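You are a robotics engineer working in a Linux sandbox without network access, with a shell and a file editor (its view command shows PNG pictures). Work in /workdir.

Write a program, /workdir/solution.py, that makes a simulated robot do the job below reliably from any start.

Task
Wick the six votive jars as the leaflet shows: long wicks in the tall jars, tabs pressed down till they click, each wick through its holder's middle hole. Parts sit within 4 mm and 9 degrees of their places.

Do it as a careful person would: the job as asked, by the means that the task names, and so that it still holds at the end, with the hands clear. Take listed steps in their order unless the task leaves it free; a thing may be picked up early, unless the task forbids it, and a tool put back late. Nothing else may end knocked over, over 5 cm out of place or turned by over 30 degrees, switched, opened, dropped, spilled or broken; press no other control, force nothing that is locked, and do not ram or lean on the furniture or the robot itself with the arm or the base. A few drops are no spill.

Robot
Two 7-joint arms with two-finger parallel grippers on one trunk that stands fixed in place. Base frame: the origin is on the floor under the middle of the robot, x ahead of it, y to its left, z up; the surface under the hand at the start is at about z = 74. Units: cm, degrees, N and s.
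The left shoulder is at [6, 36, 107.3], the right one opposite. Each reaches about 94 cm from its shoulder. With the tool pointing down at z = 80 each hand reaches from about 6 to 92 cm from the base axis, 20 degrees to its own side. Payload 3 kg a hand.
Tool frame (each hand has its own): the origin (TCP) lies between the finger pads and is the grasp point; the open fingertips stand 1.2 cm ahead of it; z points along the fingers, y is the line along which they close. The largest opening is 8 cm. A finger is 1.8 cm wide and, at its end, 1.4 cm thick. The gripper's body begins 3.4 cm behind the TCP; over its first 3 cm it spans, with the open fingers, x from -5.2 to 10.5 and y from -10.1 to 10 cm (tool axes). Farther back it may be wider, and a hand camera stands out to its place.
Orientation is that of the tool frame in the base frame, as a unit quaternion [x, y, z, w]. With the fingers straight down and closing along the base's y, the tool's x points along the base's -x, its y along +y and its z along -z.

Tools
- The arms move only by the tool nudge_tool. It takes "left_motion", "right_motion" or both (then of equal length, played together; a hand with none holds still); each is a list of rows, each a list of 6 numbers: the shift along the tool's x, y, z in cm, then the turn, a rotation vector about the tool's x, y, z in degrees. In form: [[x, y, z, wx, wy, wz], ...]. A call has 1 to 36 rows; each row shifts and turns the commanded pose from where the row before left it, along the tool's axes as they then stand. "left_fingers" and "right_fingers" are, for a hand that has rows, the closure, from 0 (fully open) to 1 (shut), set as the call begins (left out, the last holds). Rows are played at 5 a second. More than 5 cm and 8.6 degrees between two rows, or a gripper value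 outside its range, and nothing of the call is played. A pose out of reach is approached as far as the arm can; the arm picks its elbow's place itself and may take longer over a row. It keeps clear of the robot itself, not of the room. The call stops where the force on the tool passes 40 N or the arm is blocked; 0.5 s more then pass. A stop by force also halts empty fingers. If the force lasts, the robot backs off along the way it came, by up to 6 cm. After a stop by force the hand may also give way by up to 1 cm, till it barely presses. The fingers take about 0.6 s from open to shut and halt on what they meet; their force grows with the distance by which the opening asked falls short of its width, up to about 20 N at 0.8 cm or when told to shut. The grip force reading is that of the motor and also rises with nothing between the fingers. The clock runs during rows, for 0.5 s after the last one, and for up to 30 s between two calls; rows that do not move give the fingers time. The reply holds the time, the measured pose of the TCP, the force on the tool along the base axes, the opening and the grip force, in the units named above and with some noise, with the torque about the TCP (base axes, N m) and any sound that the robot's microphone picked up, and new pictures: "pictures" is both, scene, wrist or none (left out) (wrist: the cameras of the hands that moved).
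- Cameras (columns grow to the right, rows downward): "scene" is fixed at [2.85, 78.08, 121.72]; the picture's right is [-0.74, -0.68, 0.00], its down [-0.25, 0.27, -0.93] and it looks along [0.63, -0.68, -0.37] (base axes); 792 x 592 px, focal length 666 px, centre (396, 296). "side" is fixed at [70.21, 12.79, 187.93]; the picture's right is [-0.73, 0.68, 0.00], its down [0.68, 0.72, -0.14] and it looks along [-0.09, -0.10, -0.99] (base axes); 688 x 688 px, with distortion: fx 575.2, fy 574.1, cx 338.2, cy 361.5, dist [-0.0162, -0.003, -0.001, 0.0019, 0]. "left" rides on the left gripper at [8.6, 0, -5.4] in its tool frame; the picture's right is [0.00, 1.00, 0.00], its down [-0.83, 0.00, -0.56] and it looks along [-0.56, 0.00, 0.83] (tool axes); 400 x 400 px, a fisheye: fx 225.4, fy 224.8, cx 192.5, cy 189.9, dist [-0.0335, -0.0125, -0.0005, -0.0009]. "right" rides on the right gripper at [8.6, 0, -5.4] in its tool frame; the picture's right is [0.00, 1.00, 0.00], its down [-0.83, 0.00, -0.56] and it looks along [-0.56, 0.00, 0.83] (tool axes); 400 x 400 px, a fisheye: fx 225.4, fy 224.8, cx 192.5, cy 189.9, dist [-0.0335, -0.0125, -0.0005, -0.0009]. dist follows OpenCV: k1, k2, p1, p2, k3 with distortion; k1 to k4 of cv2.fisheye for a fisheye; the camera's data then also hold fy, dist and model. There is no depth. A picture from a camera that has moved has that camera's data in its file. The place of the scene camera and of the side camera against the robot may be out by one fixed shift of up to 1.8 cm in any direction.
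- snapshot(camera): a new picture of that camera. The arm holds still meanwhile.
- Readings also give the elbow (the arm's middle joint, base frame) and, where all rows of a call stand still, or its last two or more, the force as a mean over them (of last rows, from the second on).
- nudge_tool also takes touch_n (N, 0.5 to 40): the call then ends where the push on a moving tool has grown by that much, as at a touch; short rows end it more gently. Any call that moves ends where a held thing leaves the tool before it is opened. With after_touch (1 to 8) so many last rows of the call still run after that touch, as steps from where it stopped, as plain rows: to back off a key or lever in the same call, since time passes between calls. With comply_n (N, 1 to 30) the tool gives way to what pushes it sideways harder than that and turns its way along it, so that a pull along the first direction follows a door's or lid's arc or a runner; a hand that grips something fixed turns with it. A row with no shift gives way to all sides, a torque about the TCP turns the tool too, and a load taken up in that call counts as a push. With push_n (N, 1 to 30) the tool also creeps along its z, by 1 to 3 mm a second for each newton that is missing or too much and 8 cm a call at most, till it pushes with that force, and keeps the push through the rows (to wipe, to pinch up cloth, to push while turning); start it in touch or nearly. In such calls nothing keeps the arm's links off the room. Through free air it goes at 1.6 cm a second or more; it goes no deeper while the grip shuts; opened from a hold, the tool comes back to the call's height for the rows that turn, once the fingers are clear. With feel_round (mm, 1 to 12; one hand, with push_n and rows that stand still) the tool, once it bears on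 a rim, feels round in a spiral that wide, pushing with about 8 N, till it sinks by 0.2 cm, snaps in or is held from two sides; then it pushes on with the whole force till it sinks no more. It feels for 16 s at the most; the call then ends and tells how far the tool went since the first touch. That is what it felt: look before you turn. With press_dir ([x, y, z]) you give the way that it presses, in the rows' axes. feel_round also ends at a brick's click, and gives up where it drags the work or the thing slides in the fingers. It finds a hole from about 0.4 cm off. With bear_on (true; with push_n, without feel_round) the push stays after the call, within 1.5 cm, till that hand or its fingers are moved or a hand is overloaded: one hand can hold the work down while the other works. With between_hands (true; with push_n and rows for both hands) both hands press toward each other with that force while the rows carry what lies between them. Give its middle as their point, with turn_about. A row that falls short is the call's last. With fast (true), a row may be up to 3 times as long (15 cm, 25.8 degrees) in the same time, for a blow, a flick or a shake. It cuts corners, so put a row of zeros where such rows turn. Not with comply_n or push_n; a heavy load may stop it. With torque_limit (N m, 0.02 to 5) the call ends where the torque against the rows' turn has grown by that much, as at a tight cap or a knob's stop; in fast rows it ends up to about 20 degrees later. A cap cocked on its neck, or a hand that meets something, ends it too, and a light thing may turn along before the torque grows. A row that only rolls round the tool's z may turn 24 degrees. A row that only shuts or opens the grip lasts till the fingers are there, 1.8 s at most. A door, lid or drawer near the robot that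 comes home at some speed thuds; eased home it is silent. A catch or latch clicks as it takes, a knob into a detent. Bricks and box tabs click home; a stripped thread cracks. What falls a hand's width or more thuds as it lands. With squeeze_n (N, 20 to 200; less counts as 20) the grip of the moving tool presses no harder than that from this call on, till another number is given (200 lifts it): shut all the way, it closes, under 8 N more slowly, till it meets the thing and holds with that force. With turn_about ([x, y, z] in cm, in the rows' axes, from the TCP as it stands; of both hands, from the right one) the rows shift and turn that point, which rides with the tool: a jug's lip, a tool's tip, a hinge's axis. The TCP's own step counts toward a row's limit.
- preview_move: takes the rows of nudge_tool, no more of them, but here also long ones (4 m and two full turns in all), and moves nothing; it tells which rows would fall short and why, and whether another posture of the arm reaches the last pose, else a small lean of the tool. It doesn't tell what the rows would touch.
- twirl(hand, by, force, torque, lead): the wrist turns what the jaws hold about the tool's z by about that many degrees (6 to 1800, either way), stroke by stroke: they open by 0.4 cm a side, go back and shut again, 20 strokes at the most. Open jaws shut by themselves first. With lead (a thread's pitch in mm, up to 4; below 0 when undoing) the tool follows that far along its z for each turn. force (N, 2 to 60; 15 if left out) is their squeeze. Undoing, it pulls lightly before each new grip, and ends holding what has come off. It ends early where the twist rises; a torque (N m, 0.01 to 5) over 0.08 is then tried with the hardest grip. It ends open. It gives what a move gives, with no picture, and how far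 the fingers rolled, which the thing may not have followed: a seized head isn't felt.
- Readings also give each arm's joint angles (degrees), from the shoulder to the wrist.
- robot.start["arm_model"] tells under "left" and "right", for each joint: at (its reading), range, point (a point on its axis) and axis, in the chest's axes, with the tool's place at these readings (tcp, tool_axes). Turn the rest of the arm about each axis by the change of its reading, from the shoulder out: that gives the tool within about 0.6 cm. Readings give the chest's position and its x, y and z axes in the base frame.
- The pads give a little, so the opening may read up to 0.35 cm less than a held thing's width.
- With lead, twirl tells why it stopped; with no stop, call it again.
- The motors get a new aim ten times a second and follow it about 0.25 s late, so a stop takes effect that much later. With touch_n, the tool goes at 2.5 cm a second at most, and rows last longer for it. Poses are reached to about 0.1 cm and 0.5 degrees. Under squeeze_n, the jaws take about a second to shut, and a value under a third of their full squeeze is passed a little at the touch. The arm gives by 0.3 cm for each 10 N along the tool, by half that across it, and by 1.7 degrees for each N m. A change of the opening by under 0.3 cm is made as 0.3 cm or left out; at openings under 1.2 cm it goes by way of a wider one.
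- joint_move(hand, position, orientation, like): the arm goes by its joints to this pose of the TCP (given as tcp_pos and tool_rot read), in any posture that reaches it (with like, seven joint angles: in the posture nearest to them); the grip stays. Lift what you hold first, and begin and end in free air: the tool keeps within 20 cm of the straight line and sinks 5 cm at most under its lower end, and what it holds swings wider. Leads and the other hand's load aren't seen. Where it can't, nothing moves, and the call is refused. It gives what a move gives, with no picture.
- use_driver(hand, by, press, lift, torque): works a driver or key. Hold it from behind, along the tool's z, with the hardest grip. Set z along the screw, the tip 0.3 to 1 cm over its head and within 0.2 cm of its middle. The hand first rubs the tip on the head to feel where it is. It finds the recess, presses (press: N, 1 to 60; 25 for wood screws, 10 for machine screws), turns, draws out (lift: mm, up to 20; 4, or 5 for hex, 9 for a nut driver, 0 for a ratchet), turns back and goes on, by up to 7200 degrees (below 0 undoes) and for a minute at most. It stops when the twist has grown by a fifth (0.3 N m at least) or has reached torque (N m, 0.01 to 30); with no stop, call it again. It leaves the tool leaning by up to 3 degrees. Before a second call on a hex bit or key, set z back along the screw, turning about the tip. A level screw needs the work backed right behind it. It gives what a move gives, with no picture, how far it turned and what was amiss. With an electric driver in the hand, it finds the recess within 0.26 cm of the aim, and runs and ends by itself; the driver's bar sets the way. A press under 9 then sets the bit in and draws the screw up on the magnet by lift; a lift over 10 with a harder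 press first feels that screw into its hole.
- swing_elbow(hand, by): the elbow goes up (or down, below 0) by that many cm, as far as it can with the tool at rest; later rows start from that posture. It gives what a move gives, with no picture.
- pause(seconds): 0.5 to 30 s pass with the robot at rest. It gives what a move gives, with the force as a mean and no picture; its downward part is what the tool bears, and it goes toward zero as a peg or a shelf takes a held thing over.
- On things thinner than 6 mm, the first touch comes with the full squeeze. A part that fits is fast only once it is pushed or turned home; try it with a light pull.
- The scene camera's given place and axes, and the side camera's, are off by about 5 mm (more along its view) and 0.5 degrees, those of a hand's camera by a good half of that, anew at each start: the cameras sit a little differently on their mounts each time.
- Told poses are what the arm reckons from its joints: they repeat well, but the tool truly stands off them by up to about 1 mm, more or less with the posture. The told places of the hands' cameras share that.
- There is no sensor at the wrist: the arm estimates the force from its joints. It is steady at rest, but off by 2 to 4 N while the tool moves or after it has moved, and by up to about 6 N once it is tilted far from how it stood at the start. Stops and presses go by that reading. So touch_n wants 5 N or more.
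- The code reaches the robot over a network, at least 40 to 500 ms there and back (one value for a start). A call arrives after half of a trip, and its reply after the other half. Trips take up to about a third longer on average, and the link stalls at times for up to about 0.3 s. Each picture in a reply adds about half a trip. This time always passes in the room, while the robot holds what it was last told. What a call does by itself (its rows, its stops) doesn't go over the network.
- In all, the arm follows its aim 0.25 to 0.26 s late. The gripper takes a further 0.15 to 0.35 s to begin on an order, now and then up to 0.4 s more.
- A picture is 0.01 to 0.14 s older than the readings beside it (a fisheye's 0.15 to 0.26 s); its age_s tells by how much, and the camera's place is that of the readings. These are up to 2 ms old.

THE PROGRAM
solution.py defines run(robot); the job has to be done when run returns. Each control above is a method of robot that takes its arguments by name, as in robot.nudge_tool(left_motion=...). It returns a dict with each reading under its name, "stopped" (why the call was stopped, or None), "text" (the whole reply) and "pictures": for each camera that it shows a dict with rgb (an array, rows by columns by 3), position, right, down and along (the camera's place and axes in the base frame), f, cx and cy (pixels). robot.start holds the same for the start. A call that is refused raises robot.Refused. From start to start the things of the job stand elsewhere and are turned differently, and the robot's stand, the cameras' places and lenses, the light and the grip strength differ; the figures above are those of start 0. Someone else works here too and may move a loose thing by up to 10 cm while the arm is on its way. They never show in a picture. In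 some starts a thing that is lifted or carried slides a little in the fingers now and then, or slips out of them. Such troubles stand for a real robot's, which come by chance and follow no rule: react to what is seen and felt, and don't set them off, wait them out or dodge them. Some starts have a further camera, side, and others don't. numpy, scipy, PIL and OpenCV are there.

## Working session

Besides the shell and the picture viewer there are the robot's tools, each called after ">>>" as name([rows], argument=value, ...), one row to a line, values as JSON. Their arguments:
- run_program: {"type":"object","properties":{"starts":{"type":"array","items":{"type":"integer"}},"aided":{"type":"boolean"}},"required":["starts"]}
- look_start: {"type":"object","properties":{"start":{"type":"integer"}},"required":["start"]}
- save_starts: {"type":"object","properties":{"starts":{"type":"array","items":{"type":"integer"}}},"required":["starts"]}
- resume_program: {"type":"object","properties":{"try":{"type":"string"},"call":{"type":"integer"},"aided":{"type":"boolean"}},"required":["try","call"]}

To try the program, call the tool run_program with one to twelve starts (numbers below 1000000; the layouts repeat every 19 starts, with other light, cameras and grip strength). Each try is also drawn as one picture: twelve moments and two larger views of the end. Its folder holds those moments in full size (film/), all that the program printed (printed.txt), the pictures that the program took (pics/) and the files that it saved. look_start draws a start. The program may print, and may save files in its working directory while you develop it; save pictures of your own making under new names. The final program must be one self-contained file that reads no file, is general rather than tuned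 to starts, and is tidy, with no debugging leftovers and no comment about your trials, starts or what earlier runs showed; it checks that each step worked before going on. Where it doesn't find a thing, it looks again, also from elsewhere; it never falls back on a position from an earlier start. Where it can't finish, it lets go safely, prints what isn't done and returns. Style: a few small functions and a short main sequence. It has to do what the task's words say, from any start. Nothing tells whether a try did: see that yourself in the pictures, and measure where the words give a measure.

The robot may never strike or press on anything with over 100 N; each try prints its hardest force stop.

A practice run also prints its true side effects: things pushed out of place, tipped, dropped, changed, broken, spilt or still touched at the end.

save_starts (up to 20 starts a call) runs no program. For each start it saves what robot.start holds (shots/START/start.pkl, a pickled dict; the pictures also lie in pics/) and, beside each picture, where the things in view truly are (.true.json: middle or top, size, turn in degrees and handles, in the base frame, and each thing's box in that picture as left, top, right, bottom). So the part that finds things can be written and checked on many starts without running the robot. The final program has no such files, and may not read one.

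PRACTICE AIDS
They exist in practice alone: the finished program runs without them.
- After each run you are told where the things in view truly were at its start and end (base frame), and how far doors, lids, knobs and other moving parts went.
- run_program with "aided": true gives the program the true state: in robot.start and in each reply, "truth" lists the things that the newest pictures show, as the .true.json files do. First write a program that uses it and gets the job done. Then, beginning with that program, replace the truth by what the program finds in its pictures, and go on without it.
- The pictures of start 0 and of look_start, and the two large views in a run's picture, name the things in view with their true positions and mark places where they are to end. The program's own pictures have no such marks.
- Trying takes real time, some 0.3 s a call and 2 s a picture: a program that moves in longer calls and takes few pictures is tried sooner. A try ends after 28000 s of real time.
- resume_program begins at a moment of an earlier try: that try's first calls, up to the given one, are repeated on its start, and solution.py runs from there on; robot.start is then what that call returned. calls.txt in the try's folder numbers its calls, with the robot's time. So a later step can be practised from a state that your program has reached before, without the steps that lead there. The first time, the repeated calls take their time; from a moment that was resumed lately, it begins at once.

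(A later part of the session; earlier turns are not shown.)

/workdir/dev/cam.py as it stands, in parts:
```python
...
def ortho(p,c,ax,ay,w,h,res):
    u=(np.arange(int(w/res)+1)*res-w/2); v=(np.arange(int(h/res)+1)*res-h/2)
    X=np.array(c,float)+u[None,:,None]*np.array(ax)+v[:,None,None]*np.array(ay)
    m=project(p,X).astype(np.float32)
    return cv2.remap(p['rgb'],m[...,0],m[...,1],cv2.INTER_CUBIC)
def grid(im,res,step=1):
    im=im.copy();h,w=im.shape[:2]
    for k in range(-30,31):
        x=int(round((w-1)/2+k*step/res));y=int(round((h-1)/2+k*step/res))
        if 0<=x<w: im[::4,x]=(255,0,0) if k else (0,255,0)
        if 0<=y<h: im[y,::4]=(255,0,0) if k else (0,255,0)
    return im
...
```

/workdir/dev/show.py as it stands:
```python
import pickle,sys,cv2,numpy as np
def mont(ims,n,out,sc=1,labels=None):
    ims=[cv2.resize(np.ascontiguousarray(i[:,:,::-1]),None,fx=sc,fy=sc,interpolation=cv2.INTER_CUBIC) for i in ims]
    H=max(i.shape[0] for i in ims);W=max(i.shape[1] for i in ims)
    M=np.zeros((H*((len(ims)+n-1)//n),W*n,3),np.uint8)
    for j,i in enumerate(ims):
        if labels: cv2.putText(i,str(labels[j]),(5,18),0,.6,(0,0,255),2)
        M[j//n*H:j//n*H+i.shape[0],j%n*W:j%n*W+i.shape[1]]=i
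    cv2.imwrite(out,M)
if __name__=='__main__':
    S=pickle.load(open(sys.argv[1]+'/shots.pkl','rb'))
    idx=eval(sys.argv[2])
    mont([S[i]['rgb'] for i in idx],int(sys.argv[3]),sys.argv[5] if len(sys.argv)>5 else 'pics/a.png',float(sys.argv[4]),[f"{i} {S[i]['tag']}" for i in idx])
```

>>> run_program(starts=[0], aided=true)

```text
start 0: the program ran to its end; ended at 113 s after 64 calls; force stops 0; side effects: pour jar is still touched; picture: runs/003_start0/film.png
truly, at the start (base frame, cm): pouring board middle [61.1, 7.4, 75.1], turned 8.0 degrees; tall votive jar middle [78.5, 30.0, 77.9], turned 34.0 degrees; small wick holder middle [55.7, -15.7, 76.5], turned 22.0 degrees; tall votive jar middle [81.9, 49.4, 77.9], turned 106.0 degrees; small wick holder middle [57.3, -19.7, 76.5], turned 22.0 degrees; tall votive jar middle [61.6, 27.4, 77.9], turned -28.0 degrees; small wick holder middle [58.9, -23.7, 76.5], turned 22.0 degrees; short votive jar middle [68.2, 51.4, 76.7], turned 51.0 degrees; small wick holder middle [60.6, -27.6, 76.5], turned 22.0 degrees; short votive jar middle [71.2, 39.5, 76.7], turned 2.0 degrees; small wick holder middle [62.2, -31.6, 76.5], turned 22.0 degrees; short votive jar middle [51.4, 27.8, 76.7], turned -93.0 degrees; small wick holder middle [63.8, -35.6, 76.5], turned 22.0 degrees; long wick middle [78.1, -13.1, 79.7], turned 81.0 degrees; long wick middle [77.4, -17.1, 79.7], turned 81.0 degrees; long wick middle [76.8, -21.0, 79.7], turned 81.0 degrees
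truly, at the end (base frame, cm): pouring board middle [61.1, 7.4, 75.1], turned 8.0 degrees; tall votive jar middle [78.5, 30.0, 77.9], turned 34.0 degrees; small wick holder middle [61.5, 2.6, 89.1], turned 97.0 degrees; tall votive jar middle [81.9, 49.4, 77.9], turned 106.0 degrees; small wick holder middle [57.3, -19.7, 76.5], turned 22.0 degrees; tall votive jar middle [61.8, 2.6, 85.5], turned -28.0 degrees; small wick holder middle [58.9, -23.7, 76.5], turned 22.0 degrees; short votive jar middle [68.2, 51.4, 76.7], turned 51.0 degrees; small wick holder middle [60.6, -27.6, 76.5], turned 22.0 degrees; short votive jar middle [71.2, 39.5, 76.7], turned 2.0 degrees; small wick holder middle [62.2, -31.6, 76.5], turned 22.0 degrees; short votive jar middle [51.4, 27.8, 76.7], turned -93.0 degrees; small wick holder middle [63.8, -35.6, 76.5], turned 22.0 degrees; long wick middle [78.1, -13.1, 79.7], turned 81.0 degrees; long wick middle [77.4, -17.1, 79.7], turned 81.0 degrees; long wick middle [61.7, 2.6, 87.1], turned 106.0 degrees
.9, 2.4, 0.9], 'yaw': 22.0, 'tilt': 0, 'foot_top_z': [90.7, 91.6]}
94.5 go right [61.8   2.45 92.  ] err [-0.01  0.   -0.06] [-0.16 -0.01 -0.13] F [-1.3, -1.2, 2.7] w 1.36 ff 20.0 stop None extra []
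{'name': 'small wick holder', 'centre': [61.7, 2.6, 91.1], 'size': [8.9, 2.4, 0.9], 'yaw': 98.0, 'tilt': 0, 'foot_top_z': [90.6, 91.5]}
96.8 go right [61.8   2.45 87.  ] err [-0.05  0.02 -0.08] [-0.16 -0.01  0.28] F [-1.6, -0.1, 1.0] w 1.36 ff 20.0 stop None extra []
98.0 go right [61.8   2.45 87.  ] err [0.01 0.02 0.06] [-0.16 -0.01  0.28] F [-1.3, -0.9, 0.5] w 1.36 ff 20.0 stop None extra []
99.3 go right [61.8   2.45 87.  ] err [ 0.05 -0.04  0.03] [ 0.27 -0.39 -0.13] F [-1.0, -1.2, -0.4] w 1.36 ff 20.3 stop None extra []
105.6 go right [61.8   2.45 82.  ] err [-0.02 -0.03  1.39] [-0.16 -0.01 -0.3 ] F [1.4, -0.7, 1.4] w 1.36 ff 20.4 stop stopped in row 22 (right hand): the force on the tool changed by as much as was asked; the commanded pose now lies on the row's line, as far along as the tool got extra []
["right joints allow a turn about the tool's z of: [210.0, -170.0]", "stopped in row 22 (right hand): the force on the tool changed by as much as was asked; the commanded pose now lies on the row's line, as far along as the tool got"]
{'name': 'small wick holder', 'centre': [61.7, 2.6, 82.5], 'size': [8.9, 2.4, 0.9], 'yaw': 98.0, 'tilt': 0, 'foot_top_z': [82.0, 83.0]}
grip 0.72 2.0 0.1 [0.6, -0.3, 0.8] None
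111.1 go right [61.8   2.45 90.  ] err [ 0.04 -0.04 -0.07] [-0.09  0.08  0.19] F [-2.2, 0.7, -1.6] w 2.0 ff 0.0 stop None extra []
{'name': 'small wick holder', 'centre': [61.6, 2.5, 89.1], 'size': [8.9, 2.4, 0.9], 'yaw': 97.0, 'tilt': 2, 'foot_top_z': [88.6, 89.6]} [{'name': 'long wick', 'centre': [78.1, -13.1, 79.7], 'size': [1.5, 1.5, 9.5], 'yaw': 81.0, 'tilt': 0, 'foot_top_z': [75.0, 84.5]}, {'name': 'long wick', 'centre': [77.4, -17.1, 79.7], 'size': [1.5, 1.5, 9.5], 'yaw': 81.0, 'tilt': 0, 'foot_top_z': [75.0, 84.5]}, {'name': 'long wick', 'centre': [61.8, 2.5, 87.1], 'size': [1.5, 1.5, 9.5], 'yaw': 106.0, 'tilt': 2, 'foot_top_z': [82.3, 91.9]}] [{'name': 'tall votive jar', 'centre': [78.5, 30.0, 77.9], 'size': [5.8, 5.8, 7.8], 'yaw': 34.0, 'tilt': 0, 'foot_top_z': [74.0, 81.8]}, {'name': 'tall votive jar', 'centre': [81.9, 49.4, 77.9], 'size': [5.8, 5.8, 7.8], 'yaw': 106.0, 'tilt': 0, 'foot_top_z': [74.0, 81.8]}, {'name': 'tall votive jar', 'centre': [61.8, 2.5, 85.5], 'size': [5.8, 5.8, 7.8], 'yaw': -28.0, 'tilt': 2, 'foot_top_z': [81.5, 89.6]}]
```

```bash
cd /workdir; ls runs; grep -v -E "^(left_|right_|chest|clock)" runs/003_start0/printed.txt | sed -e "s/'size': \[[^]]*\], //g" -e "s/'name': //g" -e "s/ extra \[\]//"
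```

```text
002_start0
003_start0
2.4 go left [61.6 27.4 90. ] err [-0.01 -0.1   0.07] [-0.11 -0.12 -0.09] F [-1.7, -1.1, 0.0] w 8.0 ff 0.0 stop None
4.2 go left [61.6 27.4 80.5] err [ 0.03  0.09 -0.05] [-0.12  0.11  0.02] F [-2.7, 1.3, 1.8] w 8.0 ff 0.1 stop None
5.5 go left [61.6 27.4 80.5] err [-0.08  0.01  0.08] [-0.11 -0.01 -0.09] F [-1.6, 0.3, 0.5] w 8.0 ff 0.1 stop None
grip 1 5.71 20.0 [-1.7, 0.2, 0.1] None
10.7 go left [61.6 27.4 92. ] err [ 0.01 -0.02  0.  ] [ 0.33  0.14 -0.09] F [-0.3, -0.1, -0.8] w 5.71 ff 19.3 stop None
14.4 go left [61.8   2.45 92.  ] err [ 0.19 -0.07 -0.03] [ 0.02 -0.23  0.15] F [-1.0, 0.1, -1.4] w 5.71 ff 19.7 stop None
16.0 go left [61.8   2.45 83.5 ] err [-0.03 -0.04 -0.01] [0.   0.   0.14] F [0.1, 0.3, 0.7] w 5.71 ff 20.1 stop None
17.2 go left [61.8   2.45 83.5 ] err [-0.02 -0.03 -0.01] [0.11 0.01 0.14] F [-0.2, 0.7, 0.3] w 5.71 ff 20.4 stop None
18.5 go left [61.8   2.45 83.5 ] err [-0.02 -0.02 -0.01] [0.11 0.01 0.14] F [-0.1, 0.7, 0.2] w 5.71 ff 20.4 stop None
22.2 go left [61.8   2.45 80.  ] err [ 0.04 -0.02  1.56] [ 0.    0.   -0.43] F [-1.6, 1.5, 2.3] w 5.71 ff 19.7 stop stopped in row 10 (left hand): the force on the tool changed by as much as was asked; the commanded pose now lies on the row's line, as far along as the tool got
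left joints allow a turn about the tool's z of: [280.0, -110.0]
stopped in row 10 (left hand): the force on the tool changed by as much as was asked; the commanded pose now lies on the row's line, as far along as the tool got
grip 0 8.0 0.1 [-1.5, 1.3, 2.3] None
27.3 go left [61.8   2.45 92.  ] err [-0.09  0.16 -0.03] [-0.24  0.21  0.14] F [-0.4, 0.5, 0.3] w 8.0 ff 0.1 stop None
[{'tall votive jar', 'centre': [78.5, 30.0, 77.9], 'yaw': 34.0, 'tilt': 0, 'foot_top_z': [74.0, 81.8]}, {'tall votive jar', 'centre': [81.9, 49.4, 77.9], 'yaw': 106.0, 'tilt': 0, 'foot_top_z': [74.0, 81.8]}, {'tall votive jar', 'centre': [61.9, 2.5, 78.9], 'yaw': -28.0, 'tilt': 0, 'foot_top_z': [75.0, 82.8]}]
32.7 go left [ 45  40 100] err [ 0.08 -0.11  0.01] [-0.11 -0.23  0.  ] F [-2.1, 0.3, 0.2] w 8.0 ff 0.0 stop None
36.3 go right [ 76.8 -21.   92. ] err [0.   0.02 0.02] [-0.21  0.25  0.05] F [-0.4, -0.3, -0.2] w 2.37 ff 0.2 stop None
38.8 go right [ 76.8 -21.   84.3] err [ 0.06 -0.04  0.04] [ 0.23 -0.02  0.05] F [-0.4, 0.3, 1.1] w 2.37 ff 0.1 stop None
40.1 go right [ 76.8 -21.   84.3] err [-0.04  0.03 -0.08] [-0.14 -0.33  0.05] F [0.6, 0.5, 1.9] w 2.37 ff 0.1 stop None
grip 1 0.16 20.0 [0.5, 0.3, 1.6] None
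46.0 go right [ 76.8 -21.   96. ] err [ 0.02 -0.02  0.06] [-0.11  0.12  0.05] F [-2.1, 0.7, -1.2] w 0.16 ff 19.3 stop None
[{'long wick', 'centre': [78.1, -13.1, 79.7], 'yaw': 81.0, 'tilt': 0, 'foot_top_z': [75.0, 84.5]}, {'long wick', 'centre': [77.4, -17.1, 79.7], 'yaw': 81.0, 'tilt': 0, 'foot_top_z': [75.0, 84.5]}, {'long wick', 'centre': [76.9, -20.9, 91.6], 'yaw': 81.0, 'tilt': 0, 'foot_top_z': [86.8, 96.3]}]
49.8 go right [61.8   2.45 96.  ] err [ 0.13 -0.06  0.04] [ 0.11  0.02 -0.19] F [0.2, 0.2, 0.6] w 0.16 ff 20.1 stop None
52.4 go right [61.8   2.45 87.  ] err [-0.03  0.09  0.02] [ 0.23  0.04 -0.19] F [0.1, 0.0, 0.7] w 0.16 ff 19.7 stop None
53.7 go right [61.8   2.45 87.  ] err [0.01 0.06 0.01] [-0.21 -0.15  0.28] F [0.4, -1.1, -0.3] w 0.16 ff 20.3 stop None
58.0 go right [61.8   2.45 83.  ] err [-0.02 -0.03  2.04] [-0.21 -0.15  0.15] F [0.9, -0.6, 1.7] w 0.16 ff 20.2 stop stopped in row 12 (right hand): the force on the tool changed by as much as was asked; the commanded pose now lies on the row's line, as far along as the tool got
right joints allow a turn about the tool's z of: [130.0, -250.0]
stopped in row 12 (right hand): the force on the tool changed by as much as was asked; the commanded pose now lies on the row's line, as far along as the tool got
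[{'long wick', 'centre': [78.1, -13.1, 79.7], 'yaw': 81.0, 'tilt': 0, 'foot_top_z': [75.0, 84.5]}, {'long wick', 'centre': [77.4, -17.1, 79.7], 'yaw': 81.0, 'tilt': 0, 'foot_top_z': [75.0, 84.5]}, {'long wick', 'centre': [61.8, 2.5, 80.6], 'yaw': 107.0, 'tilt': 0, 'foot_top_z': [75.8, 85.3]}]
8 [61.87, 2.54, 85.02] [-0.3, -1.6, 8.1] None ["right joints allow a turn about the tool's z of: [130.0, -250.0]"] ['stopped', 'text', 'clock', 'chest position', 'chest axes', 'truth', 'pictures']
12 [61.93, 2.48, 84.91] [-0.2, -2.0, 11.7] None ["right joints allow a turn about the tool's z of: [130.0, -250.0]", 'heard: snap'] ['stopped', 'text', 'clock', 'chest position', 'chest axes', 'heard', 'truth', 'pictures']
16 [61.98, 2.53, 84.9] [-0.7, -2.3, 15.4] None ["right joints allow a turn about the tool's z of: [130.0, -250.0]"] ['stopped', 'text', 'clock', 'chest position', 'chest axes', 'truth', 'pictures']
20 [61.98, 2.6, 84.62] [0.1, -3.0, 19.5] None ["right joints allow a turn about the tool's z of: [130.0, -250.0]"] ['stopped', 'text', 'clock', 'chest position', 'chest axes', 'truth', 'pictures']
25 [62.03, 2.61, 84.45] [-1.5, -3.3, 23.9] None ["right joints allow a turn about the tool's z of: [130.0, -250.0]"] ['stopped', 'text', 'clock', 'chest position', 'chest axes', 'truth', 'pictures']
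[{'long wick', 'centre': [78.1, -13.1, 79.7], 'yaw': 81.0, 'tilt': 0, 'foot_top_z': [75.0, 84.5]}, {'long wick', 'centre': [77.4, -17.1, 79.7], 'yaw': 81.0, 'tilt': 0, 'foot_top_z': [75.0, 84.5]}, {'long wick', 'centre': [61.9, 2.6, 80.4], 'yaw': 106.0, 'tilt': 1, 'foot_top_z': [75.7, 85.2]}]
grip 0.75 1.98 0.0 [-0.9, -0.9, 0.8] None
77.9 go right [61.8   2.45 95.  ] err [-0.1   0.02 -1.3 ] [-0.18  1.02 -0.3 ] F [-0.7, 0.5, -0.7] w 1.98 ff 0.0 stop None
[{'long wick', 'centre': [78.1, -13.1, 79.7], 'yaw': 81.0, 'tilt': 0, 'foot_top_z': [75.0, 84.5]}, {'long wick', 'centre': [77.4, -17.1, 79.7], 'yaw': 81.0, 'tilt': 0, 'foot_top_z': [75.0, 84.5]}, {'long wick', 'centre': [61.9, 2.6, 80.5], 'yaw': 106.0, 'tilt': 0, 'foot_top_z': [75.7, 85.2]}]
81.2 go right [ 55.7 -15.7  90. ] err [ 0.15 -0.06  0.19] [-0.09 -0.13  0.01] F [-1.0, 2.4, -0.1] w 2.77 ff 0.1 stop None
83.3 go right [ 55.7 -15.7  77.3] err [-0.03 -0.06 -0.12] [-0.25  0.07  0.01] F [-1.3, 1.0, 1.0] w 2.77 ff 0.0 stop None
84.5 go right [ 55.7 -15.7  77.3] err [0.03 0.03 0.06] [-0.22 -0.04  0.01] F [-0.7, 1.3, 0.4] w 2.77 ff 0.0 stop None
grip 1 1.36 20.1 [-0.9, 0.5, -0.5] None
90.5 go right [ 55.7 -15.7  92. ] err [-0.08 -0.02 -0.01] [0.09 0.13 0.01] F [-1.5, -0.4, -0.8] w 1.36 ff 20.3 stop None
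{'small wick holder', 'centre': [55.6, -15.6, 91.1], 'yaw': 22.0, 'tilt': 0, 'foot_top_z': [90.7, 91.6]}
94.5 go right [61.8   2.45 92.  ] err [-0.01  0.   -0.06] [-0.16 -0.01 -0.13] F [-1.3, -1.2, 2.7] w 1.36 ff 20.0 stop None
{'small wick holder', 'centre': [61.7, 2.6, 91.1], 'yaw': 98.0, 'tilt': 0, 'foot_top_z': [90.6, 91.5]}
96.8 go right [61.8   2.45 87.  ] err [-0.05  0.02 -0.08] [-0.16 -0.01  0.28] F [-1.6, -0.1, 1.0] w 1.36 ff 20.0 stop None
98.0 go right [61.8   2.45 87.  ] err [0.01 0.02 0.06] [-0.16 -0.01  0.28] F [-1.3, -0.9, 0.5] w 1.36 ff 20.0 stop None
99.3 go right [61.8   2.45 87.  ] err [ 0.05 -0.04  0.03] [ 0.27 -0.39 -0.13] F [-1.0, -1.2, -0.4] w 1.36 ff 20.3 stop None
105.6 go right [61.8   2.45 82.  ] err [-0.02 -0.03  1.39] [-0.16 -0.01 -0.3 ] F [1.4, -0.7, 1.4] w 1.36 ff 20.4 stop stopped in row 22 (right hand): the force on the tool changed by as much as was asked; the commanded pose now lies on the row's line, as far along as the tool got
["right joints allow a turn about the tool's z of: [210.0, -170.0]", "stopped in row 22 (right hand): the force on the tool changed by as much as was asked; the commanded pose now lies on the row's line, as far along as the tool got"]
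{'small wick holder', 'centre': [61.7, 2.6, 82.5], 'yaw': 98.0, 'tilt': 0, 'foot_top_z': [82.0, 83.0]}
grip 0.72 2.0 0.1 [0.6, -0.3, 0.8] None
111.1 go right [61.8   2.45 90.  ] err [ 0.04 -0.04 -0.07] [-0.09  0.08  0.19] F [-2.2, 0.7, -1.6] w 2.0 ff 0.0 stop None
{'small wick holder', 'centre': [61.6, 2.5, 89.1], 'yaw': 97.0, 'tilt': 2, 'foot_top_z': [88.6, 89.6]} [{'long wick', 'centre': [78.1, -13.1, 79.7], 'yaw': 81.0, 'tilt': 0, 'foot_top_z': [75.0, 84.5]}, {'long wick', 'centre': [77.4, -17.1, 79.7], 'yaw': 81.0, 'tilt': 0, 'foot_top_z': [75.0, 84.5]}, {'long wick', 'centre': [61.8, 2.5, 87.1], 'yaw': 106.0, 'tilt': 2, 'foot_top_z': [82.3, 91.9]}] [{'tall votive jar', 'centre': [78.5, 30.0, 77.9], 'yaw': 34.0, 'tilt': 0, 'foot_top_z': [74.0, 81.8]}, {'tall votive jar', 'centre': [81.9, 49.4, 77.9], 'yaw': 106.0, 'tilt': 0, 'foot_top_z': [74.0, 81.8]}, {'tall votive jar', 'centre': [61.8, 2.5, 85.5], 'yaw': -28.0, 'tilt': 2, 'foot_top_z': [81.5, 89.6]}]
```

```bash
cd /workdir; cat >> dev/cam.py <<'E'
def ray(p,uv):
    uv=np.asarray(uv,float).reshape(-1,1,2)
    K=np.array([[p['f'],0,p['cx']],[0,p.get('fy',p['f']),p['cy']],[0,0,1]])
    if p.get('model')=='fisheye': n=cv2.fisheye.undistortPoints(uv,K,np.array(p['dist']))
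    else: n=cv2.undistortPoints(uv,K,np.array(p.get('dist',np.zeros(5)),float))
    n=n.reshape(-1,2); d=np.c_[n,np.ones(len(n))]@np.array([p['right'],p['down'],p['along']])
    return d/np.linalg.norm(d,axis=1)[:,None]
def onz(p,uv,z):
    d=ray(p,uv); return p['position']+d*((z-p['position'][2])/d[:,2])[:,None]
def tri(ps,uvs):
    A=np.zeros((3,3));b=np.zeros(3)
    for p,uv in zip(ps,uvs):
        d=ray(p,uv)[0];M=np.eye(3)-np.outer(d,d);A+=M;b+=M@p['position']
    return np.linalg.solve(A,b)
E
cat > /tmp/t.py <<'E'
import sys; sys.path.insert(0,'/workdir/dev')
from cam import *; from show import mont; import pickle
S=pickle.load(open('runs/002_start0/shots.pkl','rb'))
print(onz(S[2],np.array([[175,212],[563,175]])/1.6,74.3), onz(S[6],np.array([[50,224],[410,150]])/1.6,74.3))
d=pickle.load(open('shots/0/start.pkl','rb'))['pictures']
for a,b in (((119,182),(297,687)),((302,146),(71,511)),((369,286),(183,433)),((213,363),(352,567))):
    print(tri([d['scene'],d['side']],[a,b]))
print(onz(d['scene'],[[128,342],[177,327]],74.1))
d=pickle.load(open('shots/3/start.pkl','rb')); p=d['pictures']['scene']
from scipy.spatial.transform import Rotation as Rot
R=Rot.from_quat(d['right_tool_rot']).as_matrix(); t=np.array(d['right_tcp_pos'])
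a=grid(ortho(p,t+R@[0,0,-5],R[:,0],R[:,2],28,20,.03),.03,1)
print(R.T@(p['position']-t))
d=pickle.load(open('shots/11/start.pkl','rb')); p=d['pictures']['scene']
R=Rot.from_quat(d['right_tool_rot']).as_matrix(); t=np.array(d['right_tcp_pos'])
b=grid(ortho(p,t+R@[0,0,-5],R[:,0],R[:,2],28,20,.03),.03,1)
print(R.T@(p['position']-t))
d=pickle.load(open('shots/8/start.pkl','rb')); p=d['pictures']['scene']
R=Rot.from_quat(d['left_tool_rot']).as_matrix(); t=np.array(d['left_tcp_pos'])
c=grid(ortho(p,t+R@[0,0,-5],R[:,1],R[:,2],28,20,.03),.03,1)
d=pickle.load(open('shots/6/start.pkl','rb')); p=d['pictures']['scene']
R=Rot.from_quat(d['right_tool_rot']).as_matrix(); t=np.array(d['right_tcp_pos'])
e=grid(ortho(p,t+R@[0,0,-5],R[:,1],R[:,2],28,20,.03),.03,1)
mont([a,b,c,e],2,'pics/a.png')
E
python3 /tmp/t.py;  python3 dev/show.py runs/003_start0 "[0,2,3,6,8,9,11,13,14,15,16,17,18,19,20]" 5 1 pics/b.png
```

```text
[[ 90.78700939 -11.05395919  74.3       ]
 [ 83.44253132  30.92701854  74.3       ]] [[ 90.68659662 -10.92297554  74.3       ]
 [ 83.83714096  30.72213536  74.3       ]]
[ 98.38475436  34.16388604 100.93670558]
[106.34551076  -7.02544094 100.47043026]
[91.1519915  -9.54974975 74.15160989]
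[84.13240447 31.28678821 75.10492184]
[[102.0515939   35.21862905  74.1       ]
 [101.48399462  26.62478514  74.1       ]]
[-11.22       -41.33455738 -22.23737544]
[ -3.13901371 -48.33        -5.49628901]
```

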